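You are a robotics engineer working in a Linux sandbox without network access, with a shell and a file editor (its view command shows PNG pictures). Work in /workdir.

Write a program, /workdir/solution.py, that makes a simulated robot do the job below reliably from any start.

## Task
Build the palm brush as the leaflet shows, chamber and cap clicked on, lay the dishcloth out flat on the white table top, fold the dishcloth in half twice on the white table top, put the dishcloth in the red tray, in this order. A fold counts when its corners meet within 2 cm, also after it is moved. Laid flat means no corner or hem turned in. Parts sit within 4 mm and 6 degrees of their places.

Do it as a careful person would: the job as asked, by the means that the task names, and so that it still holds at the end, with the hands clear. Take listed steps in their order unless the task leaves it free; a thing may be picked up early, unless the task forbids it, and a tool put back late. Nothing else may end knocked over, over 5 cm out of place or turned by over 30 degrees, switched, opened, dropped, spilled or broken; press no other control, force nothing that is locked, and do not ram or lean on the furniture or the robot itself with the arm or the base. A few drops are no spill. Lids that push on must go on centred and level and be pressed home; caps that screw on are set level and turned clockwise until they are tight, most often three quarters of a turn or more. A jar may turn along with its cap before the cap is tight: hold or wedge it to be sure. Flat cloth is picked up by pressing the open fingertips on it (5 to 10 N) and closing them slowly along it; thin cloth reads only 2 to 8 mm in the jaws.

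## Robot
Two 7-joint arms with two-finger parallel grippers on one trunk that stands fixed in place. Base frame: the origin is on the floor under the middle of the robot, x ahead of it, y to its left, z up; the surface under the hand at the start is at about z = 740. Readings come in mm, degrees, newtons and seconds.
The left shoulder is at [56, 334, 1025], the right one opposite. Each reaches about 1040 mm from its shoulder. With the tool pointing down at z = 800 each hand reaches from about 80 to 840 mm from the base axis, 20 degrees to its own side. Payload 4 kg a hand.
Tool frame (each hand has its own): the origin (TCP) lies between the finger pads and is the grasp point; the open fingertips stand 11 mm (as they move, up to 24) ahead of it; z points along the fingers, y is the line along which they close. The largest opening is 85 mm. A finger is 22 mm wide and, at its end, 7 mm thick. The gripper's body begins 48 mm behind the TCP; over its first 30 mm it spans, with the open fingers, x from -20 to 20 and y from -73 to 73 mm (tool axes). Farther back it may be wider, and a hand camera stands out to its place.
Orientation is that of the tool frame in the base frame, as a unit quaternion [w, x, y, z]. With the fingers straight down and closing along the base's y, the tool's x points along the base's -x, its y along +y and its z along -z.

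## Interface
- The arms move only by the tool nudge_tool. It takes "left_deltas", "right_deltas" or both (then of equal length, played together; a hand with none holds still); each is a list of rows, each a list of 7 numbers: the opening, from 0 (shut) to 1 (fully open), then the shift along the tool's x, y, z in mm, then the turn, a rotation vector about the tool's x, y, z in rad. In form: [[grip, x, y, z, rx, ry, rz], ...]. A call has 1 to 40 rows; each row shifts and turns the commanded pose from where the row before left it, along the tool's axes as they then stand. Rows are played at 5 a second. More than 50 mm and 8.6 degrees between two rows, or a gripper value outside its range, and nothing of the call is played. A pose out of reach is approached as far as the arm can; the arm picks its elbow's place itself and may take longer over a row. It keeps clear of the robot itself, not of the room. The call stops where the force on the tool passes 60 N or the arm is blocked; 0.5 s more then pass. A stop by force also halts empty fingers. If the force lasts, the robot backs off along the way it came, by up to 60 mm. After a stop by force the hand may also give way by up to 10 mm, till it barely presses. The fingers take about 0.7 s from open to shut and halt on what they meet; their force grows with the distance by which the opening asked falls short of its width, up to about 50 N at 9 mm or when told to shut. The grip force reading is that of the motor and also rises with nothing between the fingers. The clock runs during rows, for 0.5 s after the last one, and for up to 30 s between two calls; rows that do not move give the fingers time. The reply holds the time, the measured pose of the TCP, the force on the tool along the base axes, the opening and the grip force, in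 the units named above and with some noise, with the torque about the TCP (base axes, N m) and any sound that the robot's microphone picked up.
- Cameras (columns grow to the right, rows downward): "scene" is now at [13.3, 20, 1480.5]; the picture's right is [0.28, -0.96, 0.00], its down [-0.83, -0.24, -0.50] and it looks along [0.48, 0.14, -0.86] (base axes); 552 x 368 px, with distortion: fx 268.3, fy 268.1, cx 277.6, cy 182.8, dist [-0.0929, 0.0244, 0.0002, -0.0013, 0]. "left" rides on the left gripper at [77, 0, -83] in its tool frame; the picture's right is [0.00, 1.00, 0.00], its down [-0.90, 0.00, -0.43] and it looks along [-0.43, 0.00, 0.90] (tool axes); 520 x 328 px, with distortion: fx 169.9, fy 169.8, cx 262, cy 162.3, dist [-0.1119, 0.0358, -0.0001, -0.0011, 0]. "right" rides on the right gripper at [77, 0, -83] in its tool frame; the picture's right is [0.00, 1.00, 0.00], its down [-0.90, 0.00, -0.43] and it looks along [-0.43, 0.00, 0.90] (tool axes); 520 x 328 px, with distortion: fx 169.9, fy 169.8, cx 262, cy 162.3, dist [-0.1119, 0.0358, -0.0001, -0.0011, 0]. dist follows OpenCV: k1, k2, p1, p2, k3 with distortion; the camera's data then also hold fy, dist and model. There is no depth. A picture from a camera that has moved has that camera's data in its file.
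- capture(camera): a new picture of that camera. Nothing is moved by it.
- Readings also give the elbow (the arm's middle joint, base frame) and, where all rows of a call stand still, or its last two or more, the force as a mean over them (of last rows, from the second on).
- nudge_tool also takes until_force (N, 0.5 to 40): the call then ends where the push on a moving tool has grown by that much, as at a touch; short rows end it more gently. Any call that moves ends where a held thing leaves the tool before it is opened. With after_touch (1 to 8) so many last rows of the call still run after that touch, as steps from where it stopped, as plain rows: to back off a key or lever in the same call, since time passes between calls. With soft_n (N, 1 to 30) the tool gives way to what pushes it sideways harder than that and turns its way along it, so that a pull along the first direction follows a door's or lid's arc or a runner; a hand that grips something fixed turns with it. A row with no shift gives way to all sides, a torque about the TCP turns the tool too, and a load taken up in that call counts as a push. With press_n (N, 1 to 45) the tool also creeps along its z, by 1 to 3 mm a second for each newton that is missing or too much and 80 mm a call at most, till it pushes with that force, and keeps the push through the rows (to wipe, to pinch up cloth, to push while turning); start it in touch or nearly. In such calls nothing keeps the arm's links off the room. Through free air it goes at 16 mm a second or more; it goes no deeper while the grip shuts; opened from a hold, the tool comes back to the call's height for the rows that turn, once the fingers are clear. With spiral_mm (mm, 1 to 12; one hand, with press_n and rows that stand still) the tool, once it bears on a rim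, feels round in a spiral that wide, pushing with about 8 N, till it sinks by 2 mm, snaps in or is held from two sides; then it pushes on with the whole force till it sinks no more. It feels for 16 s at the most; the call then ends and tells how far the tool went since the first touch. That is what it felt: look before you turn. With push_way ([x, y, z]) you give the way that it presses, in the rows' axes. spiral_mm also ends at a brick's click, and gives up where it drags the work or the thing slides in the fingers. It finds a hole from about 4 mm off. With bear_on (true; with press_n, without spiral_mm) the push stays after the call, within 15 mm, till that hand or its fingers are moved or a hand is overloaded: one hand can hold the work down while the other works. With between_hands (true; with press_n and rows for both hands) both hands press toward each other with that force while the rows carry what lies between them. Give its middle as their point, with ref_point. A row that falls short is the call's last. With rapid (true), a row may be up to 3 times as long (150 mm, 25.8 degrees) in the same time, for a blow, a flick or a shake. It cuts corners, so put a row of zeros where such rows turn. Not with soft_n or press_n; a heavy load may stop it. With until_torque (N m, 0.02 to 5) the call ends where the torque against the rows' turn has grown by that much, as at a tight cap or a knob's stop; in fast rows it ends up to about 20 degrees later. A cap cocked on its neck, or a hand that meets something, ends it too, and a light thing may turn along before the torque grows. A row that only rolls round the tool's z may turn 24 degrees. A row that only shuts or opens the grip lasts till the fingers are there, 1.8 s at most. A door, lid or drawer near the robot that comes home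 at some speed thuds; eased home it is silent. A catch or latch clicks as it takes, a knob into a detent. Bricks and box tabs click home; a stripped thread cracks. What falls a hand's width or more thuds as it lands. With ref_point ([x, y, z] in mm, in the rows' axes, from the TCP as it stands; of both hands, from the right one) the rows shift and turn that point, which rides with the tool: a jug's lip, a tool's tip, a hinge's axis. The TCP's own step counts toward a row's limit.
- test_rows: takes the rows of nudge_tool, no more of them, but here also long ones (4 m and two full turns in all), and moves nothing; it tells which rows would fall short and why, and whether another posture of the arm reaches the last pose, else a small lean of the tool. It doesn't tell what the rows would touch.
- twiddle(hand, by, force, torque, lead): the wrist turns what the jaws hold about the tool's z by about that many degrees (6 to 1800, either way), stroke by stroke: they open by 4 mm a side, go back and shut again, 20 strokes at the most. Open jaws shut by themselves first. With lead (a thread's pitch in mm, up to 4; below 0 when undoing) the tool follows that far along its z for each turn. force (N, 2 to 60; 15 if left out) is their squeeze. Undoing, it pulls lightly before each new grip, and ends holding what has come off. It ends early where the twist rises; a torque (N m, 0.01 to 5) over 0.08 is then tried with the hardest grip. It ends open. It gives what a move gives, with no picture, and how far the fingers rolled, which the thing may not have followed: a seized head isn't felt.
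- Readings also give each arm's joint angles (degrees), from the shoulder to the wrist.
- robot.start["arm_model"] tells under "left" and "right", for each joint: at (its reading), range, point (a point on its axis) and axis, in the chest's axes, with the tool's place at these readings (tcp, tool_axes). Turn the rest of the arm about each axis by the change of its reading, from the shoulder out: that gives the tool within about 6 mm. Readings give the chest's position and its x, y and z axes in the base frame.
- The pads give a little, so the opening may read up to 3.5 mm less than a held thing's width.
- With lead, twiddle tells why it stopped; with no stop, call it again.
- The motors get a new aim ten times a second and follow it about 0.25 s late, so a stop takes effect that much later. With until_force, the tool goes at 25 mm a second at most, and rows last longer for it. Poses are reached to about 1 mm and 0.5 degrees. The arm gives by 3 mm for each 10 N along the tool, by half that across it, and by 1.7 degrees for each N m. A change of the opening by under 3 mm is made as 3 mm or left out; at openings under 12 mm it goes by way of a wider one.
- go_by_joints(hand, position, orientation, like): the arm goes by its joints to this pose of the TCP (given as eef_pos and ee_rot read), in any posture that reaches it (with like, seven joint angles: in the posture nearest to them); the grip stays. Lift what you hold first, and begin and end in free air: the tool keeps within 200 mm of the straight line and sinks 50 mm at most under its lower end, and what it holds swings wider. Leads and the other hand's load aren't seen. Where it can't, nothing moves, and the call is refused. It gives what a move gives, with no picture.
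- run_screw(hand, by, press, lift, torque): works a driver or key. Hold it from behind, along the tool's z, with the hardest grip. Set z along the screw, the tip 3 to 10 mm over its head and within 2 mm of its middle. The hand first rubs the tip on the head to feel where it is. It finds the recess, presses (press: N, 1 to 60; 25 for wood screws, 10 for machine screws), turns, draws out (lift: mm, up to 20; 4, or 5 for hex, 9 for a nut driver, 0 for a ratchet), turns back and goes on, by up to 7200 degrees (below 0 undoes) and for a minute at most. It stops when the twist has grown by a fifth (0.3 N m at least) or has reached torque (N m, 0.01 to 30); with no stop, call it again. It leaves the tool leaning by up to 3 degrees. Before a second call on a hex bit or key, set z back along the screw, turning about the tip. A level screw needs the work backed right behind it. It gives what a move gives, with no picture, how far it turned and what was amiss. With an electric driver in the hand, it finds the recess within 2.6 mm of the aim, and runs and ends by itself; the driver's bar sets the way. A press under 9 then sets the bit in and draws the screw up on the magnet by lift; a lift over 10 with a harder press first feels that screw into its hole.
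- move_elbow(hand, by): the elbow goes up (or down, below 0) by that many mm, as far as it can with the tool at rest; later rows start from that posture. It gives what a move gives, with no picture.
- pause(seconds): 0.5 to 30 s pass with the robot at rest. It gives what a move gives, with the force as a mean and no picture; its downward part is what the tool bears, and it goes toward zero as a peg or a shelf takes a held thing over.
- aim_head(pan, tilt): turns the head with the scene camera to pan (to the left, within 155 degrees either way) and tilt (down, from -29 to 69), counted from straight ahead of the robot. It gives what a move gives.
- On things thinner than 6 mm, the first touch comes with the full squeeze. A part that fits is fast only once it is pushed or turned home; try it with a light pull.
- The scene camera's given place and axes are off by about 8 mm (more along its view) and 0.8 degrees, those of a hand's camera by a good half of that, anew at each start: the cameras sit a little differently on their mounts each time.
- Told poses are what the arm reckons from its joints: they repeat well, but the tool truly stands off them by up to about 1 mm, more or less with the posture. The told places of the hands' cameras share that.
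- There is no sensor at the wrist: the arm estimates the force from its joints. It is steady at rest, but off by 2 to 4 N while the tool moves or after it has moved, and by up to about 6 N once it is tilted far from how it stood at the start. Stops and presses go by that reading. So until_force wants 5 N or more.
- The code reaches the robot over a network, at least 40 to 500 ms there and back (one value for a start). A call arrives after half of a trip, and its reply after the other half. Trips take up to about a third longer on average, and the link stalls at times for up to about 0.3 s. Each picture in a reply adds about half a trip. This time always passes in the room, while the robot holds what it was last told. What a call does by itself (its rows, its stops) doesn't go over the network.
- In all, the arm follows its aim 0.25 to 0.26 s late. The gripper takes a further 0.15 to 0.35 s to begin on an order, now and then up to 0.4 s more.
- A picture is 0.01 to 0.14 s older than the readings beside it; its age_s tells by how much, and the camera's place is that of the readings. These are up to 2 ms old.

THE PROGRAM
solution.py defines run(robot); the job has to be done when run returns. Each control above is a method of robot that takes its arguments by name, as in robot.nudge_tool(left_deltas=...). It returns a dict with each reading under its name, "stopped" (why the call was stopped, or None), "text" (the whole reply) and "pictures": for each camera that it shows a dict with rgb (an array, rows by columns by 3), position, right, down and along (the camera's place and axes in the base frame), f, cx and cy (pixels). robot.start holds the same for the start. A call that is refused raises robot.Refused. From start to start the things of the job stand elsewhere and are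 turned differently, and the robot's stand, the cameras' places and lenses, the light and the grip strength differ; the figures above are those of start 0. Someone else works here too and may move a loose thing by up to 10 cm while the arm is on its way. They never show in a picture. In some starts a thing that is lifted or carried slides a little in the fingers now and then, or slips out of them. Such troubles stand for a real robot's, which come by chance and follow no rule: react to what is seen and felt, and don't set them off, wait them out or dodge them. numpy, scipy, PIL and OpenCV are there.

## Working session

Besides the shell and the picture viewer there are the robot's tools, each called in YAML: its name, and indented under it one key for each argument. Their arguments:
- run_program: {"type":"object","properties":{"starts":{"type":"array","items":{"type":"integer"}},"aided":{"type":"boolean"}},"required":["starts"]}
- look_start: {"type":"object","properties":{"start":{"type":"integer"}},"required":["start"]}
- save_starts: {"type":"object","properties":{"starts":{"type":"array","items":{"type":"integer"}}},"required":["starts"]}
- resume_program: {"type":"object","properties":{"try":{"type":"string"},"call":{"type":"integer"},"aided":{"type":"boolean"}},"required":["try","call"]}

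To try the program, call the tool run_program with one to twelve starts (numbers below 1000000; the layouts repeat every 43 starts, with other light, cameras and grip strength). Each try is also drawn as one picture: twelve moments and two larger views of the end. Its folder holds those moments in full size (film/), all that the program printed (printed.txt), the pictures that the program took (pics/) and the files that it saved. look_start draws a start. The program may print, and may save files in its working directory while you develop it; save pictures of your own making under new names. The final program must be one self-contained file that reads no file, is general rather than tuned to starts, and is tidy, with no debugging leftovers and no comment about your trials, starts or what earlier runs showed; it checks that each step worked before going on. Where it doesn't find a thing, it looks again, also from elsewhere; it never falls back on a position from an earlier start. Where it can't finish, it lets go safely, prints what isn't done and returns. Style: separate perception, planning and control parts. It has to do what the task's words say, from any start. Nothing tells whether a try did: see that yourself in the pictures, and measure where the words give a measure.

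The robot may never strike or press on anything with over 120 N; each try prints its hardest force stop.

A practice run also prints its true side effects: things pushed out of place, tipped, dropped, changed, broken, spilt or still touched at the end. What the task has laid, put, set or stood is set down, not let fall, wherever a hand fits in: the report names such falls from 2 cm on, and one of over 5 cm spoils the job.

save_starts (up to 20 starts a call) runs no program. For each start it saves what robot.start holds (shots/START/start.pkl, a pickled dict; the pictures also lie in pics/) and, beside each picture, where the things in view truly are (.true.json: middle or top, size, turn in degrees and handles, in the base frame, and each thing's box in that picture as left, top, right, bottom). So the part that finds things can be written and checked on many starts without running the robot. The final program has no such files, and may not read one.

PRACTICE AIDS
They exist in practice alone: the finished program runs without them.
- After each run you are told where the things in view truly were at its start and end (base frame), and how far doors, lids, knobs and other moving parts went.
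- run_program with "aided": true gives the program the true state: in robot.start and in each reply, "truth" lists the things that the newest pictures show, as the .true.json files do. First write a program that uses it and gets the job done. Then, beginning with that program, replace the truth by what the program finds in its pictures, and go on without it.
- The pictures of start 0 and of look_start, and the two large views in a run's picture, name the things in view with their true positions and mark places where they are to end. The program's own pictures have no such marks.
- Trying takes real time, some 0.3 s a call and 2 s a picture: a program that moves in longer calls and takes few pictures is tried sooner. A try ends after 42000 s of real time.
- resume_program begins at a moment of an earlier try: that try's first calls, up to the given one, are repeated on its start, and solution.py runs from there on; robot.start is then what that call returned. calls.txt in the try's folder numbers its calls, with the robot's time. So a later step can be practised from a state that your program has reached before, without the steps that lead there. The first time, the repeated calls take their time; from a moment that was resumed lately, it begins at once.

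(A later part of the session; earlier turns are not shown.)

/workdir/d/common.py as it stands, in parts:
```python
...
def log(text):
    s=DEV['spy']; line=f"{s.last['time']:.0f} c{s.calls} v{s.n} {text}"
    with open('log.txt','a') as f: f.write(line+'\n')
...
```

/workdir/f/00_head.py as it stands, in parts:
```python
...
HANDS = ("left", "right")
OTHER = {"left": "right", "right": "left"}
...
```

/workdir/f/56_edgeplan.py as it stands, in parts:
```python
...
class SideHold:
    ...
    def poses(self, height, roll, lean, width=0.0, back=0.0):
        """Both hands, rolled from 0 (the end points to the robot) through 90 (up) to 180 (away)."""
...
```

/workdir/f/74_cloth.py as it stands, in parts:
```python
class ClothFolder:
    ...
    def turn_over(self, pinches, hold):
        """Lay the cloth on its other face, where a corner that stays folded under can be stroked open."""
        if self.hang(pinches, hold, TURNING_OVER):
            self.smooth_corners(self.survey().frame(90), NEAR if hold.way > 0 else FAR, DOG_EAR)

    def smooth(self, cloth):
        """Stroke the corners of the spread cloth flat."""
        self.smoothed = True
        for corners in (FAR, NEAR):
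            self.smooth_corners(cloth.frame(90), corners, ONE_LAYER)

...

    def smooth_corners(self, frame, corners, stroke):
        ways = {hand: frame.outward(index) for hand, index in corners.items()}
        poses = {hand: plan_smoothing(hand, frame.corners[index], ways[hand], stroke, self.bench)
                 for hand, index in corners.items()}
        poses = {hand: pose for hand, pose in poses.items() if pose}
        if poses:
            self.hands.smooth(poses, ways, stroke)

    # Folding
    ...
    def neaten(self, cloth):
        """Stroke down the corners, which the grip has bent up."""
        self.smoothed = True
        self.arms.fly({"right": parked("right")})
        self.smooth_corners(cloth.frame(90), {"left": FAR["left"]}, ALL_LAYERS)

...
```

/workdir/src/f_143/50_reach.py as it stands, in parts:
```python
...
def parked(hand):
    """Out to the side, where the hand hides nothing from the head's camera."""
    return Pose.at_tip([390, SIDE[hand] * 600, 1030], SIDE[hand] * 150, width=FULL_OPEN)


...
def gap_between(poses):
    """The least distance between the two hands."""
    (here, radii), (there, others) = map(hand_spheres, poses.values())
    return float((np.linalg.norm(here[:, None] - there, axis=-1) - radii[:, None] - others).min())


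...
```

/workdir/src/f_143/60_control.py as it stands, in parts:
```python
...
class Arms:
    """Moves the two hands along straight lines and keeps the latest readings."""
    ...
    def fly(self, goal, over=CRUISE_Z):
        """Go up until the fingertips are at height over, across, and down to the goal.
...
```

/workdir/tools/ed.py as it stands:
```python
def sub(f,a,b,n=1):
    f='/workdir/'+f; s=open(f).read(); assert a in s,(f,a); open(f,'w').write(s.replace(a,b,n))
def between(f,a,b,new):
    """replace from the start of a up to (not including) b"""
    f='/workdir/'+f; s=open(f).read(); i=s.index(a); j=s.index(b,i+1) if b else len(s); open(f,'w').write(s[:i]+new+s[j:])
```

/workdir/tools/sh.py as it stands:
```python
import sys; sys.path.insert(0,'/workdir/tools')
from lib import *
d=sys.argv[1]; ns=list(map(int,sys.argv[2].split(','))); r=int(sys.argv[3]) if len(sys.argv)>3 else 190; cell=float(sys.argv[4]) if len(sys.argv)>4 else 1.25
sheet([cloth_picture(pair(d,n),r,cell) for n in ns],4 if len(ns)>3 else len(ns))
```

```bash
cd /workdir && python - <<'E'
import sys; sys.path.insert(0,'tools')
from ed import *
p='f/74_cloth.py'
sub(p,'''        if poses:
            self.hands.smooth(poses, ways, stroke)
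''','''        if len(poses) == 2 and gap_between(poses) > 20:
            return self.hands.smooth(poses, ways, stroke)
        for hand, pose in poses.items():
            self.arms.fly({OTHER[hand]: parked(OTHER[hand])})
            self.hands.smooth({hand: pose}, ways, stroke)
''')
sub(p,'''        self.arms.fly({"right": parked("right")})
        self.smooth_corners''','''        self.smooth_corners''')
sub(p,'''    def smooth_corners(self, frame, corners, stroke):
''','''    def smooth_corners(self, frame, corners, stroke):
        """Stroke each hand's corner, one after the other unless there is room for both."""
''')
open('d/stat.py','a').write('''

_pl=Arms._play
def _play(s,steps,**o):
    now={h:s.pose(h) for h in HANDS}; g=min(gap_between({**now,**k}) for k in steps)
    if g<10:
        import traceback; log(f"  GAP {g:.0f} "+'>'.join(f.name for f in traceback.extract_stack()[-6:-2]))
    return _pl(s,steps,**o)
Arms._play=_play
''')
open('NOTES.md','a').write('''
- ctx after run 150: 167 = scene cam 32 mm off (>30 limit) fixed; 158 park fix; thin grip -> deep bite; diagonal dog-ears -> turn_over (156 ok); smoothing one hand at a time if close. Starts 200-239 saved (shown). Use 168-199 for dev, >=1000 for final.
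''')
E
./mk cloth full stat tl
```

```text
(no output)
```

run_program:
  starts: [167,158,134,177,180,204,223,196]
  aided: true

```text
start 167: the program ran to its end; ended at 594 s after 335 calls; force stops 0; side effects: none; picture: runs/157_start167/film.png
truly, at the start (base frame, mm): drip dish middle [653.0, -66.0, 756.0], turned -45.0 degrees; drain grid middle [691.0, 199.0, 748.0], turned -116.0 degrees; bristle head middle [565.0, 40.0, 758.0], turned -108.0 degrees; soap chamber middle [571.0, 148.0, 759.0], turned 125.0 degrees; push cap middle [693.0, 85.0, 750.0], turned -165.0 degrees; dishcloth middle [616.0, -236.0, 760.0], its own corners [[564.0, -204.0, 741.0], [595.0, -302.0, 741.0], [704.0, -285.0, 741.0], [641.0, -103.0, 752.0]], 30% lying open; white table top top [660.0, 150.0, 740.0], turned 90.0 degrees; set tray top [385.0, 43.0, 744.0], turned -91.0 degrees; sandal soap middle [505.0, 315.0, 749.0], turned -81.0 degrees; rose soap middle [420.0, 315.0, 749.0], turned -95.0 degrees; red tray middle [385.0, 43.0, 754.0], turned -91.0 degrees; sampler box right side middle [472.0, 414.0, 741.0], turned to -0.0 degrees (shut 90.0, open 0.0); sampler box right back ear middle [561.0, 414.0, 741.0], turned to 0.0 degrees (shut 90.0, open 0.0); sampler box right front ear middle [382.0, 414.0, 741.0], turned to -0.0 degrees (shut 90.0, open 0.0); sampler box right lid wing middle [648.0, 425.0, 741.0], turned to 0.0 degrees (shut 90.0, open 0.0); sampler box middle [472.0, 520.0, 741.0], turned -90.0 degrees
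truly, at the end (base frame, mm): drip dish middle [656.0, -67.0, 756.0], turned -44.0 degrees; bristle head middle [656.0, -68.0, 782.0], turned -121.0 degrees; soap chamber middle [656.0, -68.0, 812.0], turned 104.0 degrees; push cap middle [656.0, -68.0, 835.0], turned -179.0 degrees; dishcloth middle [391.0, 44.0, 748.0], its own corners [[457.0, 117.0, 750.0], [461.0, 117.0, 745.0], [460.0, 115.0, 747.0], [460.0, 115.0, 749.0]], 26% lying open; white table top top [660.0, 150.0, 740.0], turned 90.0 degrees; set tray top [385.0, 43.0, 744.0], turned -91.0 degrees; sampler box left front ear middle [382.0, 626.0, 741.0], turned to -0.0 degrees (shut 90.0, open 0.0); sampler box front wall middle [383.0, 520.0, 741.0], turned to -0.0 degrees (shut 90.0, open 0.0); sampler box left side middle [472.0, 626.0, 741.0], turned to -0.0 degrees (shut 90.0, open 0.0); sampler box wall top middle [355.0, 520.0, 741.0], turned to -0.0 degrees (shut 90.0, open 0.0); sampler box inner wall middle [328.0, 520.0, 741.0], turned to -0.0 degrees (shut 90.0, open 0.0); lemon soap middle [380.0, 725.0, 749.0], turned -102.0 degrees; sampler box middle [472.0, 520.0, 741.0], turned -90.0 degrees; neem soap middle [465.0, 725.0, 749.0], turned -88.0 degrees; sampler box left back ear middle [561.0, 626.0, 741.0], turned to 0.0 degrees (shut 90.0, open 0.0)
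truly, parts that move: sampler box right side turns from 90 (shut) to 0 (open) degrees: -0 at the start, -0 to -0 on the way, -0 at the end; sampler box right back ear turns from 90 (shut) to 0 (open) degrees: 0 at the start, 0 to 0 on the way, 0 at the end; sampler box right front ear turns from 90 (shut) to 0 (open) degrees: -0 at the start, -0 to -0 on the way, -0 at the end; sampler box right lid wing turns from 90 (shut) to 0 (open) degrees: 0 at the start, 0 to 0 on the way, 0 at the end; sampler box left front ear turns from 90 (shut) to 0 (open) degrees: -0 at the start, -0 to -0 on the way, -0 at the end; sampler box front wall turns from 90 (shut) to 0 (open) degrees: -0 at the start, -0 to -0 on the way, -0 at the end; sampler box left side turns from 90 (shut) to 0 (open) degrees: -0 at the start, -0 to -0 on the way, -0 at the end; sampler box wall top turns from 90 (shut) to 0 (open) degrees: -0 at the start, -0 to -0 on the way, -0 at the end

start 158: the program ran to its end; ended at 613 s after 311 calls; force stops 0; side effects: none; picture: runs/157_start158/film.png
truly, at the start (base frame, mm): drip dish middle [519.0, 78.0, 756.0], turned -76.0 degrees; drain grid middle [657.0, 192.0, 748.0], turned 64.0 degrees; bristle head middle [525.0, 211.0, 758.0], turned -78.0 degrees; soap chamber middle [697.0, 296.0, 759.0], turned -105.0 degrees; push cap middle [663.0, 17.0, 750.0], turned 42.0 degrees; dishcloth middle [545.0, -290.0, 758.0], its own corners [[470.0, -266.0, 741.0], [529.0, -352.0, 741.0], [639.0, -289.0, 745.0], [550.0, -158.0, 741.0]], 29% lying open; white table top top [610.0, 150.0, 740.0], turned 90.0 degrees; set tray top [341.0, 113.0, 744.0], turned -96.0 degrees; sandal soap middle [455.0, 315.0, 749.0],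 turned -81.0 degrees; sampler box right back ear middle [511.0, 414.0, 741.0], turned to 0.0 degrees (shut 90.0, open 0.0); sampler box right lid wing middle [598.0, 425.0, 741.0], turned to 0.0 degrees (shut 90.0, open 0.0); sampler box right side middle [422.0, 414.0, 741.0], turned to -0.0 degrees (shut 90.0, open 0.0); rose soap middle [370.0, 315.0, 749.0], turned -95.0 degrees; sampler box back wall middle [511.0, 520.0, 741.0], turned to -0.0 degrees (shut 90.0, open 0.0); sampler box lid middle [595.0, 520.0, 741.0], turned to -0.0 degrees (shut 90.0, open 0.0); sampler box right front ear middle [332.0, 414.0, 741.0], turned to -0.0 degrees (shut 90.0, open 0.0)
truly, at the end (base frame, mm): drip dish middle [519.0, 77.0, 756.0], turned -76.0 degrees; bristle head middle [518.0, 76.0, 782.0], turned -92.0 degrees; soap chamber middle [518.0, 76.0, 812.0], turned -112.0 degrees; push cap middle [518.0, 76.0, 835.0], turned 113.0 degrees; dishcloth middle [344.0, 123.0, 748.0], its own corners [[425.0, 183.0, 749.0], [419.0, 188.0, 745.0], [421.0, 184.0, 746.0], [425.0, 184.0, 747.0]], 26% lying open; white table top top [610.0, 150.0, 740.0], turned 90.0 degrees; set tray top [341.0, 113.0, 744.0], turned -96.0 degrees; sampler box left side middle [422.0, 626.0, 741.0], turned to -0.0 degrees (shut 90.0, open 0.0); sampler box left front ear middle [332.0, 626.0, 741.0], turned to -0.0 degrees (shut 90.0, open 0.0); sampler box middle [422.0, 520.0, 741.0], turned -90.0 degrees; sampler box front wall middle [333.0, 520.0, 741.0], turned to -0.0 degrees (shut 90.0, open 0.0); neem soap middle [415.0, 725.0, 749.0], turned -88.0 degrees; sampler box wall top middle [305.0, 520.0, 741.0], turned to -0.0 degrees (shut 90.0, open 0.0); lemon soap middle [330.0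, 725.0, 749.0], turned -102.0 degrees; sampler box left back ear middle [511.0, 626.0, 741.0], turned to 0.0 degrees (shut 90.0, open 0.0); sampler box inner wall middle [277.0, 520.0, 741.0], turned to -0.0 degrees (shut 90.0, open 0.0)
truly, parts that move: sampler box right back ear turns from 90 (shut) to 0 (open) degrees: 0 at the start, 0 to 0 on the way, 0 at the end; sampler box right lid wing turns from 90 (shut) to 0 (open) degrees: 0 at the start, 0 to 0 on the way, 0 at the end; sampler box right side turns from 90 (shut) to 0 (open) degrees: -0 at the start, -0 to -0 on the way, -0 at the end; sampler box back wall turns from 90 (shut) to 0 (open) degrees: -0 at the start, -0 to -0 on the way, -0 at the end; sampler box lid turns from 90 (shut) to 0 (open) degrees: -0 at the start, -0 to -0 on the way, -0 at the end; sampler box right front ear turns from 90 (shut) to 0 (open) degrees: -0 at the start, -0 to -0 on the way, -0 at the end; sampler box left side turns from 90 (shut) to 0 (open) degrees: -0 at the start, -0 to -0 on the way, -0 at the end; sampler box left front ear turns from 90 (shut) to 0 (open) degrees: -0 at the start, -0 to -0 on the way, -0 at the end

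start 134: the program ran to its end; ended at 685 s after 322 calls; force stops 0; side effects: none; picture: runs/157_start134/film.png
truly, at the start (base frame, mm): drip dish middle [553.0, 116.0, 756.0], turned -100.0 degrees; drain grid middle [591.0, 211.0, 748.0], turned -179.0 degrees; bristle head middle [672.0, 175.0, 758.0], turned -65.0 degrees; soap chamber middle [582.0, 7.0, 759.0], turned 68.0 degrees; push cap middle [537.0, 334.0, 750.0], turned -26.0 degrees; dishcloth middle [536.0, -181.0, 761.0], its own corners [[492.0, -155.0, 741.0], [514.0, -250.0, 744.0], [612.0, -215.0, 741.0], [598.0, -60.0, 754.0]], 26% lying open; white table top top [610.0, 250.0, 740.0], turned 90.0 degrees; set tray top [354.0, 182.0, 744.0], turned -86.0 degrees; sandal soap middle [455.0, 415.0, 749.0], turned -81.0 degrees; red tray middle [354.0, 182.0, 754.0], turned -86.0 degrees; rose soap middle [370.0, 415.0, 749.0], turned -95.0 degrees; sampler box right side middle [422.0, 514.0, 741.0], turned to -0.0 degrees (shut 90.0, open 0.0); sampler box right back ear middle [511.0, 514.0, 741.0], turned to 0.0 degrees (shut 90.0, open 0.0); sampler box right front ear middle [332.0, 514.0, 741.0], turned to -0.0 degrees (shut 90.0, open 0.0); sampler box right lid wing middle [598.0, 525.0, 741.0], turned to 0.0 degrees (shut 90.0, open 0.0); brush leaflet middle [827.0, 183.0, 873.0], turned -91.0 degrees
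truly, at the end (base frame, mm): drip dish middle [554.0, 116.0, 756.0], turned -100.0 degrees; bristle head middle [553.0, 115.0, 782.0], turned 27.0 degrees; soap chamber middle [553.0, 115.0, 812.0], turned 77.0 degrees; push cap middle [553.0, 115.0, 835.0], turned -49.0 degrees; dishcloth middle [349.0, 181.0, 748.0], its own corners [[412.0, 255.0, 750.0], [419.0, 256.0, 745.0], [421.0, 254.0, 748.0], [412.0, 254.0, 748.0]], 26% lying open; white table top top [610.0, 250.0, 740.0], turned 90.0 degrees; set tray top [354.0, 182.0, 744.0], turned -86.0 degrees; sampler box middle [422.0, 620.0, 741.0], turned -90.0 degrees; sampler box front wall middle [333.0, 620.0, 741.0], turned to -0.0 degrees (shut 90.0, open 0.0); sampler box wall top middle [305.0, 620.0, 741.0], turned to -0.0 degrees (shut 90.0, open 0.0); sampler box right side middle [422.0, 514.0, 741.0], turned to -0.0 degrees (shut 90.0, open 0.0); sampler box right front ear middle [332.0, 514.0, 741.0], turned to -0.0 degrees (shut 90.0, open 0.0); sampler box inner wall middle [277.0, 620.0, 741.0], turned to -0.0 degrees (shut 90.0, open 0.0); sampler box back wall middle [511.0, 620.0, 741.0], turned to -0.0 degrees (shut 90.0, open 0.0); sampler box left side middle [422.0, 726.0, 741.0], turned to -0.0 degrees (shut 90.0, open 0.0); sampler box left front ear middle [332.0, 726.0, 741.0], turned to -0.0 degrees (shut 90.0, open 0.0)
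truly, parts that move: sampler box right side turns from 90 (shut) to 0 (open) degrees: -0 at the start, -0 to -0 on the way, -0 at the end; sampler box right back ear turns from 90 (shut) to 0 (open) degrees: 0 at the start, 0 to 0 on the way, 0 at the end; sampler box right front ear turns from 90 (shut) to 0 (open) degrees: -0 at the start, -0 to -0 on the way, -0 at the end; sampler box right lid wing turns from 90 (shut) to 0 (open) degrees: 0 at the start, 0 to 0 on the way, 0 at the end; sampler box front wall turns from 90 (shut) to 0 (open) degrees: -0 at the start, -0 to -0 on the way, -0 at the end; sampler box wall top turns from 90 (shut) to 0 (open) degrees: -0 at the start, -0 to -0 on the way, -0 at the end; sampler box inner wall turns from 90 (shut) to 0 (open) degrees: -0 at the start, -0 to -0 on the way, -0 at the end; sampler box back wall turns from 90 (shut) to 0 (open) degrees: -0 at the start, -0 to -0 on the way, -0 at the end

start 177: the program ran to its end; ended at 895 s after 428 calls; force stops 0; side effects: none; picture: runs/157_start177/film.png
truly, at the start (base frame, mm): drip dish middle [553.0, 116.0, 756.0], turned -100.0 degrees; drain grid middle [591.0, 211.0, 748.0], turned -179.0 degrees; bristle head middle [672.0, 175.0, 758.0], turned -65.0 degrees; soap chamber middle [582.0, 7.0, 759.0], turned 68.0 degrees; push cap middle [537.0, 334.0, 750.0], turned -26.0 degrees; dishcloth middle [536.0, -181.0, 761.0], its own corners [[492.0, -155.0, 741.0], [514.0, -250.0, 744.0], [612.0, -215.0, 741.0], [598.0, -60.0, 754.0]], 26% lying open; white table top top [610.0, 250.0, 740.0], turned 90.0 degrees; set tray top [354.0, 182.0, 744.0], turned -86.0 degrees; sandal soap middle [455.0, 415.0, 749.0], turned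 -81.0 degrees; sampler box right back ear middle [511.0, 514.0, 741.0], turned to 0.0 degrees (shut 90.0, open 0.0); red tray middle [354.0, 182.0, 754.0], turned -86.0 degrees; rose soap middle [370.0, 415.0, 749.0], turned -95.0 degrees; sampler box right side middle [422.0, 514.0, 741.0], turned to -0.0 degrees (shut 90.0, open 0.0); sampler box right lid wing middle [598.0, 525.0, 741.0], turned to 0.0 degrees (shut 90.0, open 0.0); sampler box right front ear middle [332.0, 514.0, 741.0], turned to -0.0 degrees (shut 90.0, open 0.0); sampler box back wall middle [511.0, 620.0, 741.0], turned to -0.0 degrees (shut 90.0, open 0.0)
truly, at the end (base frame, mm): drip dish middle [556.0, 117.0, 756.0], turned -101.0 degrees; bristle head middle [556.0, 118.0, 782.0], turned 31.0 degrees; soap chamber middle [556.0, 118.0, 812.0], turned 82.0 degrees; push cap middle [556.0, 118.0, 835.0], turned 25.0 degrees; dishcloth middle [359.0, 174.0, 749.0], its own corners [[423.0, 247.0, 748.0], [420.0, 254.0, 745.0], [418.0, 252.0, 748.0], [426.0, 244.0, 747.0]], 26% lying open; white table top top [610.0, 250.0, 740.0], turned 90.0 degrees; set tray top [354.0, 182.0, 744.0], turned -86.0 degrees; sampler box middle [422.0, 620.0, 741.0], turned -90.0 degrees; sampler box front wall middle [333.0, 620.0, 741.0], turned to -0.0 degrees (shut 90.0, open 0.0); sampler box wall top middle [305.0, 620.0, 741.0], turned to -0.0 degrees (shut 90.0, open 0.0); sampler box right side middle [422.0, 514.0, 741.0], turned to -0.0 degrees (shut 90.0, open 0.0); sampler box right front ear middle [332.0, 514.0, 741.0], turned to -0.0 degrees (shut 90.0, open 0.0); sampler box inner wall middle [277.0, 620.0, 741.0], turned to -0.0 degrees (shut 90.0, open 0.0); sampler box back wall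 middle [511.0, 620.0, 741.0], turned to -0.0 degrees (shut 90.0, open 0.0); sampler box left side middle [422.0, 726.0, 741.0], turned to -0.0 degrees (shut 90.0, open 0.0); sampler box left front ear middle [332.0, 726.0, 741.0], turned to -0.0 degrees (shut 90.0, open 0.0)
truly, parts that move: sampler box right back ear turns from 90 (shut) to 0 (open) degrees: 0 at the start, 0 to 0 on the way, 0 at the end; sampler box right side turns from 90 (shut) to 0 (open) degrees: -0 at the start, -0 to -0 on the way, -0 at the end; sampler box right lid wing turns from 90 (shut) to 0 (open) degrees: 0 at the start, 0 to 0 on the way, 0 at the end; sampler box right front ear turns from 90 (shut) to 0 (open) degrees: -0 at the start, -0 to -0 on the way, -0 at the end; sampler box back wall turns from 90 (shut) to 0 (open) degrees: -0 at the start, -0 to -0 on the way, -0 at the end; sampler box front wall turns from 90 (shut) to 0 (open) degrees: -0 at the start, -0 to -0 on the way, -0 at the end; sampler box wall top turns from 90 (shut) to 0 (open) degrees: -0 at the start, -0 to -0 on the way, -0 at the end; sampler box inner wall turns from 90 (shut) to 0 (open) degrees: -0 at the start, -0 to -0 on the way, -0 at the end

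start 180: the program ran to its end; ended at 687 s after 339 calls; force stops 0; side effects: none; picture: runs/157_start180/film.png
truly, at the start (base frame, mm): drip dish middle [572.0, 84.0, 756.0], turned 46.0 degrees; drain grid middle [724.0, 136.0, 748.0], turned 85.0 degrees; bristle head middle [627.0, -40.0, 758.0], turned -145.0 degrees; soap chamber middle [473.0, -97.0, 759.0], turned -10.0 degrees; push cap middle [602.0, 301.0, 750.0], turned -128.0 degrees; dishcloth middle [569.0, -280.0, 762.0], its own corners [[532.0, -222.0, 741.0], [527.0, -336.0, 746.0], [654.0, -329.0, 741.0], [658.0, -180.0, 754.0]], 25% lying open; white table top top [610.0, 150.0, 740.0], turned 90.0 degrees; set tray top [344.0, 89.0, 744.0], turned -94.0 degrees; sandal soap middle [455.0, 315.0, 749.0], turned -81.0 degrees; rose soap middle [370.0, 315.0, 749.0], turned -95.0 degrees; red tray middle [344.0, 89.0, 754.0], turned -94.0 degrees; sampler box right back ear middle [511.0, 414.0, 741.0], turned to 0.0 degrees (shut 90.0, open 0.0); sampler box right side middle [422.0, 414.0, 741.0], turned to -0.0 degrees (shut 90.0, open 0.0); sampler box right lid wing middle [598.0, 425.0, 741.0], turned to 0.0 degrees (shut 90.0, open 0.0); sampler box right front ear middle [332.0, 414.0, 741.0], turned to -0.0 degrees (shut 90.0, open 0.0); sampler box back wall middle [511.0, 520.0, 741.0], turned to -0.0 degrees (shut 90.0, open 0.0)
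truly, at the end (base frame, mm): drip dish middle [572.0, 84.0, 756.0], turned 46.0 degrees; bristle head middle [571.0, 82.0, 782.0], turned -131.0 degrees; soap chamber middle [571.0, 82.0, 812.0], turned 12.0 degrees; push cap middle [571.0, 82.0, 835.0], turned -151.0 degrees; dishcloth middle [338.0, 76.0, 748.0], its own corners [[414.0, 137.0, 755.0], [416.0, 141.0, 745.0], [414.0, 142.0, 746.0], [403.0, 120.0, 751.0]], 26% lying open; white table top top [610.0, 150.0, 740.0], turned 90.0 degrees; set tray top [343.0, 95.0, 744.0], turned -94.0 degrees; sampler box left side middle [422.0, 626.0, 741.0], turned to -0.0 degrees (shut 90.0, open 0.0); sampler box left front ear middle [332.0, 626.0, 741.0], turned to -0.0 degrees (shut 90.0, open 0.0); sampler box middle [422.0, 520.0, 741.0], turned -90.0 degrees; sampler box front wall middle [333.0, 520.0, 741.0], turned to -0.0 degrees (shut 90.0, open 0.0); neem soap middle [415.0, 725.0, 749.0], turned -88.0 degrees; sampler box wall top middle [305.0, 520.0, 741.0], turned to -0.0 degrees (shut 90.0, open 0.0); sampler box left back ear middle [511.0, 626.0, 741.0], turned to 0.0 degrees (shut 90.0, open 0.0); lemon soap middle [330.0, 725.0, 749.0], turned -102.0 degrees; sampler box inner wall middle [277.0, 520.0, 741.0], turned to -0.0 degrees (shut 90.0, open 0.0)
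truly, parts that move: sampler box right back ear turns from 90 (shut) to 0 (open) degrees: 0 at the start, 0 to 0 on the way, 0 at the end; sampler box right side turns from 90 (shut) to 0 (open) degrees: -0 at the start, -0 to -0 on the way, -0 at the end; sampler box right lid wing turns from 90 (shut) to 0 (open) degrees: 0 at the start, 0 to 0 on the way, 0 at the end; sampler box right front ear turns from 90 (shut) to 0 (open) degrees: -0 at the start, -0 to -0 on the way, -0 at the end; sampler box back wall turns from 90 (shut) to 0 (open) degrees: -0 at the start, -0 to -0 on the way, -0 at the end; sampler box left side turns from 90 (shut) to 0 (open) degrees: -0 at the start, -0 to -0 on the way, -0 at the end; sampler box left front ear turns from 90 (shut) to 0 (open) degrees: -0 at the start, -0 to -0 on the way, -0 at the end; sampler box front wall turns from 90 (shut) to 0 (open) degrees: -0 at the start, -0 to -0 on the way, -0 at the end

start 204: the program ran to its end; ended at 638 s after 311 calls; force stops 0; side effects: none; picture: runs/157_start204/film.png
truly, at the start (base frame, mm): drip dish middle [617.0, 73.0, 756.0], turned 9.0 degrees; drain grid middle [570.0, 192.0, 748.0], turned -81.0 degrees; bristle head middle [654.0, 310.0, 758.0], turned 176.0 degrees; soap chamber middle [686.0, 416.0, 759.0], turned -136.0 degrees; push cap middle [766.0, 151.0, 750.0], turned 159.0 degrees; dishcloth middle [622.0, -170.0, 760.0], its own corners [[603.0, -132.0, 741.0], [578.0, -220.0, 741.0], [694.0, -279.0, 741.0], [724.0, -73.0, 745.0]], 29% lying open; white table top top [660.0, 250.0, 740.0], turned 90.0 degrees; set tray top [395.0, 193.0, 744.0], turned -81.0 degrees; sandal soap middle [505.0, 415.0, 749.0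], turned -81.0 degrees; rose soap middle [420.0, 415.0, 749.0], turned -95.0 degrees; red tray middle [395.0, 193.0, 754.0], turned -81.0 degrees; sampler box right side middle [472.0, 514.0, 741.0], turned to -0.0 degrees (shut 90.0, open 0.0); sampler box right front ear middle [382.0, 514.0, 741.0], turned to -0.0 degrees (shut 90.0, open 0.0); sampler box right back ear middle [561.0, 514.0, 741.0], turned to 0.0 degrees (shut 90.0, open 0.0); sampler box right lid wing middle [648.0, 525.0, 741.0], turned to 0.0 degrees (shut 90.0, open 0.0); sampler box middle [472.0, 620.0, 741.0], turned -90.0 degrees
truly, at the end (base frame, mm): drip dish middle [617.0, 73.0, 756.0], turned 9.0 degrees; bristle head middle [617.0, 72.0, 782.0], turned 156.0 degrees; soap chamber middle [617.0, 72.0, 812.0], turned -139.0 degrees; push cap middle [617.0, 72.0, 835.0], turned 148.0 degrees; dishcloth middle [417.0, 177.0, 748.0], its own corners [[470.0, 260.0, 751.0], [479.0, 255.0, 745.0], [478.0, 255.0, 746.0], [480.0, 253.0, 747.0]], 26% lying open; white table top top [660.0, 250.0, 740.0], turned 90.0 degrees; set tray top [395.0, 193.0, 744.0], turned -81.0 degrees; sampler box front wall middle [383.0, 620.0, 741.0], turned to -0.0 degrees (shut 90.0, open 0.0); sampler box wall top middle [355.0, 620.0, 741.0], turned to -0.0 degrees (shut 90.0, open 0.0); sampler box inner wall middle [328.0, 620.0, 741.0], turned to -0.0 degrees (shut 90.0, open 0.0); sampler box middle [472.0, 620.0, 741.0], turned -90.0 degrees; sampler box right front ear middle [382.0, 514.0, 741.0], turned to -0.0 degrees (shut 90.0, open 0.0); sampler box right side middle [472.0, 514.0, 741.0], turned to -0.0 degrees (shut 90.0, open 0.0); sampler box left front ear middle [382.0, 726.0,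 741.0], turned to -0.0 degrees (shut 90.0, open 0.0); sampler box left side middle [472.0, 726.0, 741.0], turned to -0.0 degrees (shut 90.0, open 0.0); sampler box back wall middle [562.0, 620.0, 741.0], turned to -0.0 degrees (shut 90.0, open 0.0)
truly, parts that move: sampler box right side turns from 90 (shut) to 0 (open) degrees: -0 at the start, -0 to -0 on the way, -0 at the end; sampler box right front ear turns from 90 (shut) to 0 (open) degrees: -0 at the start, -0 to -0 on the way, -0 at the end; sampler box right back ear turns from 90 (shut) to 0 (open) degrees: 0 at the start, 0 to 0 on the way, 0 at the end; sampler box right lid wing turns from 90 (shut) to 0 (open) degrees: 0 at the start, 0 to 0 on the way, 0 at the end; sampler box front wall turns from 90 (shut) to 0 (open) degrees: -0 at the start, -0 to -0 on the way, -0 at the end; sampler box wall top turns from 90 (shut) to 0 (open) degrees: -0 at the start, -0 to -0 on the way, -0 at the end; sampler box inner wall turns from 90 (shut) to 0 (open) degrees: -0 at the start, -0 to -0 on the way, -0 at the end; sampler box left front ear turns from 90 (shut) to 0 (open) degrees: -0 at the start, -0 to -0 on the way, -0 at the end

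start 223: the program ran to its end; ended at 723 s after 323 calls; force stops 0; side effects: none; picture: runs/157_start223/film.png
truly, at the start (base frame, mm): drip dish middle [572.0, 84.0, 756.0], turned 46.0 degrees; drain grid middle [724.0, 136.0, 748.0], turned 85.0 degrees; bristle head middle [627.0, -40.0, 758.0], turned -145.0 degrees; soap chamber middle [473.0, -97.0, 759.0], turned -10.0 degrees; push cap middle [602.0, 301.0, 750.0], turned -128.0 degrees; dishcloth middle [569.0, -280.0, 762.0], its own corners [[532.0, -222.0, 741.0], [527.0, -336.0, 746.0], [654.0, -329.0, 741.0], [658.0, -180.0, 754.0]], 25% lying open; white table top top [610.0, 150.0, 740.0], turned 90.0 degrees; set tray top [344.0, 89.0, 744.0], turned -94.0 degrees; sandal soap middle [455.0, 315.0, 749.0], turned -81.0 degrees; rose soap middle [370.0, 315.0, 749.0], turned -95.0 degrees; sampler box right back ear middle [511.0, 414.0, 741.0], turned to 0.0 degrees (shut 90.0, open 0.0); red tray middle [344.0, 89.0, 754.0], turned -94.0 degrees; sampler box right side middle [422.0, 414.0, 741.0], turned to -0.0 degrees (shut 90.0, open 0.0); sampler box right lid wing middle [598.0, 425.0, 741.0], turned to 0.0 degrees (shut 90.0, open 0.0); sampler box right front ear middle [332.0, 414.0, 741.0], turned to -0.0 degrees (shut 90.0, open 0.0); sampler box back wall middle [511.0, 520.0, 741.0], turned to -0.0 degrees (shut 90.0, open 0.0)
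truly, at the end (base frame, mm): drip dish middle [571.0, 84.0, 756.0], turned 46.0 degrees; bristle head middle [571.0, 84.0, 782.0], turned -133.0 degrees; soap chamber middle [571.0, 84.0, 812.0], turned 2.0 degrees; push cap middle [571.0, 84.0, 835.0], turned -152.0 degrees; dishcloth middle [356.0, 96.0, 748.0], its own corners [[428.0, 163.0, 750.0], [432.0, 164.0, 745.0], [433.0, 162.0, 746.0], [429.0, 163.0, 748.0]], 26% lying open; white table top top [610.0, 150.0, 740.0], turned 90.0 degrees; set tray top [344.0, 89.0, 744.0], turned -94.0 degrees; sampler box left side middle [422.0, 626.0, 741.0], turned to -0.0 degrees (shut 90.0, open 0.0); sampler box left front ear middle [332.0, 626.0, 741.0], turned to -0.0 degrees (shut 90.0, open 0.0); sampler box middle [422.0, 520.0, 741.0], turned -90.0 degrees; sampler box front wall middle [333.0, 520.0, 741.0], turned to -0.0 degrees (shut 90.0, open 0.0); neem soap middle [415.0, 725.0, 749.0], turned -88.0 degrees; sampler box wall top middle [305.0, 520.0, 741.0], turned to -0.0 degrees (shut 90.0, open 0.0); lemon soap middle [330.0, 725.0, 749.0], turned -102.0 degrees; sampler box left back ear middle [511.0, 626.0, 741.0], turned to 0.0 degrees (shut 90.0, open 0.0); sampler box inner wall middle [277.0, 520.0, 741.0], turned to -0.0 degrees (shut 90.0, open 0.0)
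truly, parts that move: sampler box right back ear turns from 90 (shut) to 0 (open) degrees: 0 at the start, 0 to 0 on the way, 0 at the end; sampler box right side turns from 90 (shut) to 0 (open) degrees: -0 at the start, -0 to -0 on the way, -0 at the end; sampler box right lid wing turns from 90 (shut) to 0 (open) degrees: 0 at the start, 0 to 0 on the way, 0 at the end; sampler box right front ear turns from 90 (shut) to 0 (open) degrees: -0 at the start, -0 to -0 on the way, -0 at the end; sampler box back wall turns from 90 (shut) to 0 (open) degrees: -0 at the start, -0 to -0 on the way, -0 at the end; sampler box left side turns from 90 (shut) to 0 (open) degrees: -0 at the start, -0 to -0 on the way, -0 at the end; sampler box left front ear turns from 90 (shut) to 0 (open) degrees: -0 at the start, -0 to -0 on the way, -0 at the end; sampler box front wall turns from 90 (shut) to 0 (open) degrees: -0 at the start, -0 to -0 on the way, -0 at the end

start 196: the program ran to its end; ended at 702 s after 334 calls; force stops 0; side effects: none; picture: runs/157_start196/film.png
truly, at the start (base frame, mm): drip dish middle [664.0, -18.0, 756.0], turned -145.0 degrees; drain grid middle [770.0, 142.0, 748.0], turned -13.0 degrees; bristle head middle [624.0, 108.0, 758.0], turned -137.0 degrees; soap chamber middle [615.0, 238.0, 759.0], turned -61.0 degrees; push cap middle [570.0, -61.0, 750.0], turned 135.0 degrees; dishcloth middle [623.0, -292.0, 759.0], its own corners [[588.0, -248.0, 741.0], [575.0, -349.0, 741.0], [675.0, -337.0, 741.0], [622.0, -191.0, 743.0]], 29% lying open; white table top top [660.0, 150.0, 740.0], turned 90.0 degrees; set tray top [400.0, 53.0, 744.0], turned -104.0 degrees; red tray middle [400.0, 53.0, 754.0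], turned -104.0 degrees; rose soap middle [420.0, 315.0, 749.0], turned -95.0 degrees; sandal soap middle [505.0, 315.0, 749.0], turned -81.0 degrees; sampler box right side middle [472.0, 414.0, 741.0], turned to -0.0 degrees (shut 90.0, open 0.0); sampler box right front ear middle [382.0, 414.0, 741.0], turned to -0.0 degrees (shut 90.0, open 0.0); sampler box right back ear middle [561.0, 414.0, 741.0], turned to 0.0 degrees (shut 90.0, open 0.0)
truly, at the end (base frame, mm): drip dish middle [664.0, -18.0, 756.0], turned -145.0 degrees; drain grid middle [664.0, -18.0, 756.0], turned -50.0 degrees; bristle head middle [663.0, -18.0, 782.0], turned -143.0 degrees; soap chamber middle [663.0, -18.0, 812.0], turned -80.0 degrees; push cap middle [663.0, -18.0, 835.0], turned 135.0 degrees; dishcloth middle [408.0, 49.0, 748.0], its own corners [[494.0, 101.0, 749.0], [495.0, 93.0, 745.0], [497.0, 94.0, 747.0], [497.0, 92.0, 748.0]], 26% lying open; white table top top [660.0, 150.0, 740.0], turned 90.0 degrees; set tray top [400.0, 53.0, 744.0], turned -104.0 degrees; sampler box left front ear middle [382.0, 626.0, 741.0], turned to -0.0 degrees (shut 90.0, open 0.0); sampler box front wall middle [383.0, 520.0, 741.0], turned to -0.0 degrees (shut 90.0, open 0.0); sampler box left side middle [472.0, 626.0, 741.0], turned to -0.0 degrees (shut 90.0, open 0.0); sampler box wall top middle [355.0, 520.0, 741.0], turned to -0.0 degrees (shut 90.0, open 0.0); sampler box inner wall middle [327.0, 520.0, 741.0], turned to -0.0 degrees (shut 90.0, open 0.0); lemon soap middle [380.0, 725.0, 749.0], turned -102.0 degrees; sampler box middle [472.0, 520.0, 741.0], turned -90.0 degrees; neem soap middle [465.0, 725.0, 749.0], turned -88.0 degrees
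truly, parts that move: sampler box right side turns from 90 (shut) to 0 (open) degrees: -0 at the start, -0 to -0 on the way, -0 at the end; sampler box right front ear turns from 90 (shut) to 0 (open) degrees: -0 at the start, -0 to -0 on the way, -0 at the end; sampler box right back ear turns from 90 (shut) to 0 (open) degrees: 0 at the start, 0 to 0 on the way, 0 at the end; sampler box left front ear turns from 90 (shut) to 0 (open) degrees: -0 at the start, -0 to -0 on the way, -0 at the end; sampler box front wall turns from 90 (shut) to 0 (open) degrees: -0 at the start, -0 to -0 on the way, -0 at the end; sampler box left side turns from 90 (shut) to 0 (open) degrees: -0 at the start, -0 to -0 on the way, -0 at the end; sampler box wall top turns from 90 (shut) to 0 (open) degrees: -0 at the start, -0 to -0 on the way, -0 at the end; sampler box inner wall turns from 90 (shut) to 0 (open) degrees: -0 at the start, -0 to -0 on the way, -0 at the end
```

```bash
cd /workdir && tools/sm 157 | cut -c1-260; grep GAP runs/157_*/log.txt | cut -c1-150
```

```text
157_start134 680s B1.4/835 c150:0.27>sp d c157:0.52>sp d c164:0.63>sp c183:0.97>sm c196:0.99>sq d c203:0.99>F1 c219:g9>F2 c226:g11>F2 c233:g9>F2 c259:S12>t c266:S10>t c273:S10>T c280:S10>T c309:S9>n c318:S9>None [c321 The job is done.] 
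157_start158 609s B1.4/835 c148:0.34>sp d c156:0.73>sp c173:0.98>sm c186:1.0>sq d c193:1.0>F1 c211:g5>F2 c218:g7>F2 c225:g6>F2 c252:S14>t c259:S13>t c266:S15>T c273:S19>T c298:S12>n c307:S9>None [c310 The job is done.] 
157_start167 590s [c32 fit the drain grid: the fingers missed the drain grid] B1.0/835 c173:0.32>sp d c180:0.52>sp c201:0.99>sm c214:1.0>sq d c221:1.0>F1 c237:g6>F2 c244:g7>F2 [c247 GAP 10 fold_again>take_near_end>drag>rise] c251:g8>F2 c275:S8>t c282:S8>t c290
157_start177 891s [c80 fit the soap chamber: the soap chamber did not go in] [c130 fit the push cap: the push cap slipped out of the fingers] [c150 fit the push cap: the push cap slipped out of the fingers] [c169 GAP 4 fit>stand_up>hand_over>set_width] [c170 G
157_start180 683s B2.2/835 c152:0.27>sp d c159:0.53>sp d c166:0.7>sp c183:0.88>sp c202:0.97>sm c216:0.98>sq d c223:0.98>F1 c239:g14>F2 c246:g17>F2 c253:g17>F2 c278:S26>t c286:S26>t c293:S27>T c300:S26>T c326:S26>n c335:S25>None [c338 The job is done.] 
157_start196 698s [c37 fit the drain grid: the fingers missed the drain grid] B1.0/835 c172:0.32>sp d c179:0.57>sp c198:0.99>sm c211:0.99>sq d c218:0.98>F1 c234:g7>F2 c241:g7>F2 c248:g7>F2 c273:S8>t c281:S9>t c288:S9>T c295:S13>T c321:S7>n c330:S10>None [c333 
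157_start204 634s [c50 ! ["stopped in row 8 (left hand): the force on the tool changed by as ] [c50 fit the bristle head: a move ended early (stopped in row 8 (left hand)] B1.0/835 c146:0.33>sp d c153:0.43>sp d c160:0.58>sp c176:0.97>sm c189:1.0>sq d c196:0.98
157_start223 719s [c74 fit the soap chamber: the fingers missed the soap chamber] B0.0/835 c159:0.28>sp d c166:0.53>sp d c173:0.73>sp c190:0.97>sm c204:0.99>sq c207:0.99>F1 c223:g7>F2 c230:g7>F2 c237:g7>F2 c264:S8>t c271:S7>t c278:S6>T c285:S9>T c310:S8>n c319
runs/157_start167/log.txt:411 c247 v57   GAP 10 fold_again>take_near_end>drag>rise
runs/157_start177/log.txt:308 c169 v40   GAP 4 fit>stand_up>hand_over>set_width
runs/157_start177/log.txt:310 c170 v40   GAP 4 fit>stand_up>hand_over>set_width
```

```bash
cd /workdir && grep -v "by joints" runs/157_start180/log.txt | sed -n '11,48p' | cut -c1-170; grep -n "SEEN" runs/157_start180/log.txt | awk '{print $3}' | tr '\n' ' '
```

```text
225 c140 v35 BRUSH [(0.0, 756, 0), (1.4, 756, 0), (2.2, 782, 0), (2.2, 812, 0), (2.2, 835, 0)]
252 c152 v38 SEEN 0.27 top 51 sides [168,125,137,119] z [1,3,1,18] | a0.27 [116,171,130,138] [3,2,5,2] spread
252 c152 v38    draw c3 d14 [ 25 124] c2 d24 [ 55 -18] True
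268 c159 v40 SEEN 0.53 top 51 sides [220,139,218,232] z [2,1,1,1] | a0.53 [281,211,138,195] [11,13,3,3] spread
268 c159 v40    draw c3 d8 [32 28] c2 d18 [25 -8] True
280 c166 v42 SEEN 0.7 top 49 sides [275,172,240,247] z [2,5,1,1] | a0.70 [305,245,180,223] [10,22,1,5] spread
280 c166 v42    take c3 d12 deep c2 d2 deep way -1
301 c173 v42   held w2.4 f43 w2.8 f36 like 0.00
323 c183 v44 SEEN 0.88 top 20 sides [271,293,230,274] z [3,1,1,1] | a0.89 [268,293,290,257] [3,14,8,1] spread
323 c183 v44    take c0 d1 shal c1 d4 deep way 1
351 c190 v44   held w1.6 f44 w2.4 f44 like 0.00
375 c202 v46 SEEN 0.97 top 14 sides [272,285,277,274] z [14,6,1,1] | a0.96 [290,291,290,281] [3,11,11,2] smooth
407 c216 v48 SEEN 0.98 top 14 sides [276,289,292,273] z [14,6,1,1] | a0.97 [294,295,294,287] [3,12,12,1] square
407 c216 v48   diag seen 5 true 15
407 c216 v48    draw c3 d29 [5 4] c1 d53 [-5 -4] True
420 c223 v50 SEEN 0.98 top 14 sides [277,288,290,276] z [14,6,1,1] | a0.97 [297,295,291,288] [3,14,10,1] fold_once
436 c230 v52   held w2.4 f44 w2.4 f44 like 0.98
458 c239 v54 SEEN 0.5 top 17 gaps [-14,2,2] [4,-2,1] | a0.49 [144,302,143,300] [12,7,2,3] fold_again
458 c239 v54   slide [[1, -73], [0, -57]] over [-62. -80.]
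473 c246 v56 SEEN 0.5 top 16 gaps [-16,7,1] [3,-2,1] | a0.49 [145,308,143,296] [11,8,4,2] fold_again
473 c246 v56   slide [[-91, 0], [-99, 0]] over [-69. -80.]
488 c253 v58 SEEN 0.51 top 16 gaps [-15,7,1] [2,-3,6] | a0.46 [144,286,144,275] [10,6,1,0] fold_again
502 c263 v61   faces w2.4 f44 w2.4 f37 like 0.94 over [20. 20.] pulled [0. 0.]
506 c265 v62   shift seen [0 3] true [4. 1.]
540 c278 v64 SEEN 0.27 top 18 SPREAD 26 c0(0,0,z1) c3(-14,11,z2) c2(-11,-14,z9) c1(-8,-10,z14) | a0.25 [164,150,148,149] [9,15,3,2] turn
560 c286 v66 SEEN 0.27 top 19 SPREAD 26 c0(0,0,z1) c3(11,14,z2) c2(-15,11,z5) c1(-11,10,z13) | a0.25 [151,154,143,166] [14,5,3,10] turn
580 c293 v68 SEEN 0.26 top 18 SPREAD 27 c0(0,0,z1) c3(13,-12,z2) c2(11,15,z4) c1(11,11,z12) | a0.25 [149,150,163,155] [6,2,10,17] put_in_tray
580 c293 v68   slide [[-120, 0], [-113, 0]] over [-101.  -92.]
595 c300 v70 SEEN 0.26 top 18 SPREAD 26 c0(0,0,z-9) c3(10,-11,z2) c2(6,15,z4) c1(6,12,z11) | a0.22 [147,129,154,132] [5,2,0,0] put_in_tray
609 c309 v73   faces w3.6 f35 w3.6 f44 like 0.80 over [19. 21.] pulled [ 0. -2.]
619 c313 v75   tray n2 err [ 4. -4.] -1
628 c316 v77   landed S27 0(50,55,33) 3(43,45,23) 2(33,67,33) 1(43,70,26) w3.2 4.0
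655 c326 v79 SEEN 0.26 top 26 SPREAD 26 c1(0,0,z5) c2(-3,0,z6) c3(-13,-22,z11) c0(-4,-4,z13) | a0.24 [147,149,142,148] [3,3,2,2] neaten
675 c335 v81 SEEN 0.26 top 26 SPREAD 25 c1(0,0,z5) c2(-2,1,z6) c3(-13,-21,z11) c0(-2,-4,z15) | a0.24 [147,149,143,148] [3,3,3,2] None
683 c338 v82 The job is done.
v38 v40 v42 v44 v46 v48 v50 v54 v56 v58 v64 v66 v68 v70 v79 v81 
```

```bash
cd /workdir && python tools/sh.py 157_start180 42,44,46,50,54,64,68,81 185 0.85; sed -n 1,189p f/30_cloth.py | sed -n '45,189p'
```

```text
    quality: float  # 1 for one of the cloth's own corners lying open, 0 for a round fold
    even: bool = False  # whether two hems of the same colour meet here


@dataclass(frozen=True)
class Frame:
    """The corners of a flat or folded cloth, anticlockwise, and how far short of each the outline stays."""

    corners: np.ndarray
    cuts: np.ndarray

    @property
    def sides(self):
        return np.linalg.norm(np.roll(self.corners, -1, axis=0) - self.corners, axis=1)

    @property
    def middles(self):
        return (np.roll(self.corners, -1, axis=0) + self.corners) / 2

    def outward(self, index):
        """The way that a corner points."""
        return unit(sum(unit(self.corners[index] - self.corners[(index + step) % 4]) for step in (-1, 1)))

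    def fits(self, first, second, cut):
        """Whether its sides have lengths within these ranges, in turn, and no corner lacks more than cut."""
        low, high = np.transpose([first, second] * 2)
        return bool(((low < self.sides) & (self.sides < high) & (self.cuts < cut)).all())


FAR, NEAR = {"left": 1, "right": 0}, {"left": 2, "right": 3}  # the corners of a frame along the base's y


class Cloth:
    """The cloth's outline on the table, and its pattern."""

    def __init__(self, outline, whole, blue_at):
        self.outline = outline  # anticlockwise, a point each millimetre
        self.whole = whole  # whether all of it was in view
        self.blue_at = blue_at
        moments = cv2.moments(outline.astype(np.float32))
        self.area = moments["m00"]
        self.centre = np.array([moments["m10"], moments["m01"]]) / self.area

    def _edge(self, index, first, last):
        """The middle and direction of a stretch of the outline, and how far it strays from straight."""
        points = self.outline[np.arange(index + first, index + last) % len(self.outline)]
        middle = points.mean(axis=0)
        way = np.linalg.svd(points - middle, full_matrices=False)[2][0]
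        return middle, way * np.sign(way @ (points[-1] - points[0])), np.abs((points - middle) @ left_of(way)).max()

    def _pattern_match(self, place, first, second):
        """How well the stripes between two edges agree with a corner's, and whether just one hem is pale."""
        spots = grid_of((3, 3), (66, 66), 2.0)
        blue = np.nan_to_num(self.blue_at(place + spots @ [first, second])).ravel()
        shifts = list(itertools.product((-1, 2, STRIPE_WIDTH - 1, STRIPE_WIDTH + 2), repeat=2))
        patterns = [((spots + shift) % STRIPE_PITCH > STRIPE_WIDTH).all(axis=-1).ravel() for shift in shifts]
        matches = np.corrcoef([blue + 1e-6 * spots[..., 0].ravel(), *patterns])[0, 1:]
        return float(matches.max()), bool(np.ptp(shifts[matches.argmax()]) > STRIPE_WIDTH / 2)

    def _bend(self, index, near, far):
        """Where the stretches of outline on either side of a point meet: place, directions, turn and stray."""
        (before, coming, stray), (after, going, other) = self._edge(index, -far, -near), self._edge(index, near, far)
        place = before + coming * np.linalg.lstsq(np.array([coming, going]).T, after - before, rcond=None)[0][0]
        return place, coming, going, wrap(heading(going) - heading(coming)), max(stray, other)

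    def corner_toward(self, direction):
        """The point that lies farthest this way; of a corner, the point where its edges meet."""
        index = int((self.outline @ toward(direction)).argmax())
        _, coming, _, turn, _ = self._bend(index, 3, 22)
        tip = Corner(self.outline[index], -left_of(toward(heading(coming) + turn / 2)), 0.45 * ramp(turn, 35, 90))
        for _ in range(3):
            place, coming, going, turn, stray = self._bend(index, 10, 48)
            if not 50 < turn < 150:
                return tip
            index = int(np.linalg.norm(self.outline - place, axis=1).argmin())
        point, outward = self.outline[index], -left_of(toward(heading(coming) + turn / 2))
        cut = norm(place - point) * np.sign((place - point) @ outward)
        match, mixed = self._pattern_match(place, -coming, going)
        quality = ramp(turn, 50, 75) * ramp(cut, 20, 10) * ramp(stray, 9, 3) * (1 + 2 * ramp(match, 0.4, 0.82)) / 3
        corner = Corner(place if cut < 11 else point, outward, float(quality), match > 0.65 and not mixed)
        return max(tip, corner, key=lambda found: found.quality)

    def frame(self, line):
        """The four-sided frame that fits the outline, its first side running about along line."""
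        centre, _, angle = cv2.minAreaRect(self.outline.astype(np.float32))
        angle = line + wrap(angle - line, 90)
        axes = np.array([toward(angle), toward(angle + 90)])
        local = (self.outline - centre) @ axes.T
        half, corners = np.abs(local).max(axis=0), []
        for signs in ((-1, -1), (1, -1), (1, 1), (-1, 1)):
            inside = half - local * signs
            edges = []
            for along, across, length, breadth in ((*inside.T, *half), (*inside.T[::-1], *half[::-1])):
                near = (along > 0.2 * length) & (along < 1.1 * length) & (across < 0.7 * breadth)
                edges.append(np.polyfit(along[near], across[near], 1) if near.sum() > 8 else (0.0, 0.0))
            (slope, offset), (other_slope, other_offset) = edges
            meeting = np.linalg.lstsq([[-slope, 1], [1, -other_slope]], [offset, other_offset], rcond=None)[0]
            corners.append(centre + (half - meeting) * signs @ axes)
        return Frame(np.array(corners), cKDTree(self.outline).query(corners)[0])

    def extremes(self):
        """All corners and bulges, at least 30 mm apart."""
        found = []
        for corner in sorted(map(self.corner_toward, range(0, 360, 12)), key=lambda corner: -corner.quality):
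            if all(norm(corner.place - other.place) > 30 for other in found):
                found.append(corner)
        return found

    def likeness(self, other):
        """How well two sights of the cloth agree where both show the table; near 1 if it has not moved."""
        places = grid_of(self.outline.min(axis=0) - 30, self.outline.max(axis=0) + 30, 3.0)
        blues = np.array([cloth.blue_at(places).ravel() for cloth in (self, other)])
        blues = blues[:, np.isfinite(blues).all(axis=0)]
        return float(np.corrcoef(blues)[0, 1]) if blues.size > 200 else 0.0

    def shift_at(self, place, view):
        """How far the pattern around a place has moved by the time of a later picture; zero if it is not found."""
        reach = 18
        top = TopView(view, TABLE_Z + 3, place - 32 - reach, place + 32 + reach, 1.0)
        before = np.nan_to_num(self.blue_at(top.places[reach:-reach, reach:-reach]))
        matches = cv2.matchTemplate(blueness(top), before, cv2.TM_CCOEFF_NORMED)
        return (np.array(np.unravel_index(matches.argmax(), matches.shape)) - reach) * (matches.max() > 0.8)


def blueness(top):
    return np.minimum(top.blue - top.red, 3.5 * top.blue)


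def find_cloth(views, table, cell=1.5):
    """The cloth on the table in these pictures, or None. It is deep blue with pale stripes, also along two hems."""
    tops = [TopView(view, TABLE_Z + 1, (table.front + 2, table.right - 20), (880, 360), cell) for view in views]
    top, seen = tops[0], np.any([top.seen for top in tops], axis=0)
    blue = np.min([np.where(top.seen, blueness(top), 9) for top in tops], axis=0) * seen
    for patch in top.patches(top.shape(cv2.MORPH_CLOSE, blue > 0.45, 20))[:1]:
        if patch.sum() * cell ** 2 < 3000:
            break
        near = top.shape(cv2.MORPH_DILATE, patch, 26)
        around = (top.shape(cv2.MORPH_DILATE, patch, 60) & ~near & seen & (np.abs(blue) < 0.13)).astype(np.float32)
        bare = cv2.GaussianBlur(blue * around, (0, 0), 20 / cell) / (cv2.GaussianBlur(around, (0, 0), 20 / cell) + 1e-4)
        pale = top.shape(cv2.MORPH_OPEN, near & (cv2.GaussianBlur(blue, (0, 0), 0.8) - bare > 0.1), 4)
        hems = top.shape(cv2.MORPH_OPEN, top.shape(cv2.MORPH_CLOSE, pale, 30) & ~patch, 6)
        patch = top.shape(cv2.MORPH_CLOSE, patch | hems, 22)
        return Cloth(top.outline(patch), not (top.shape(cv2.MORPH_DILATE, patch, 8) & ~seen).any(),
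                     lambda places: top.read(np.where(seen, blue, np.nan), places))
    return None
```

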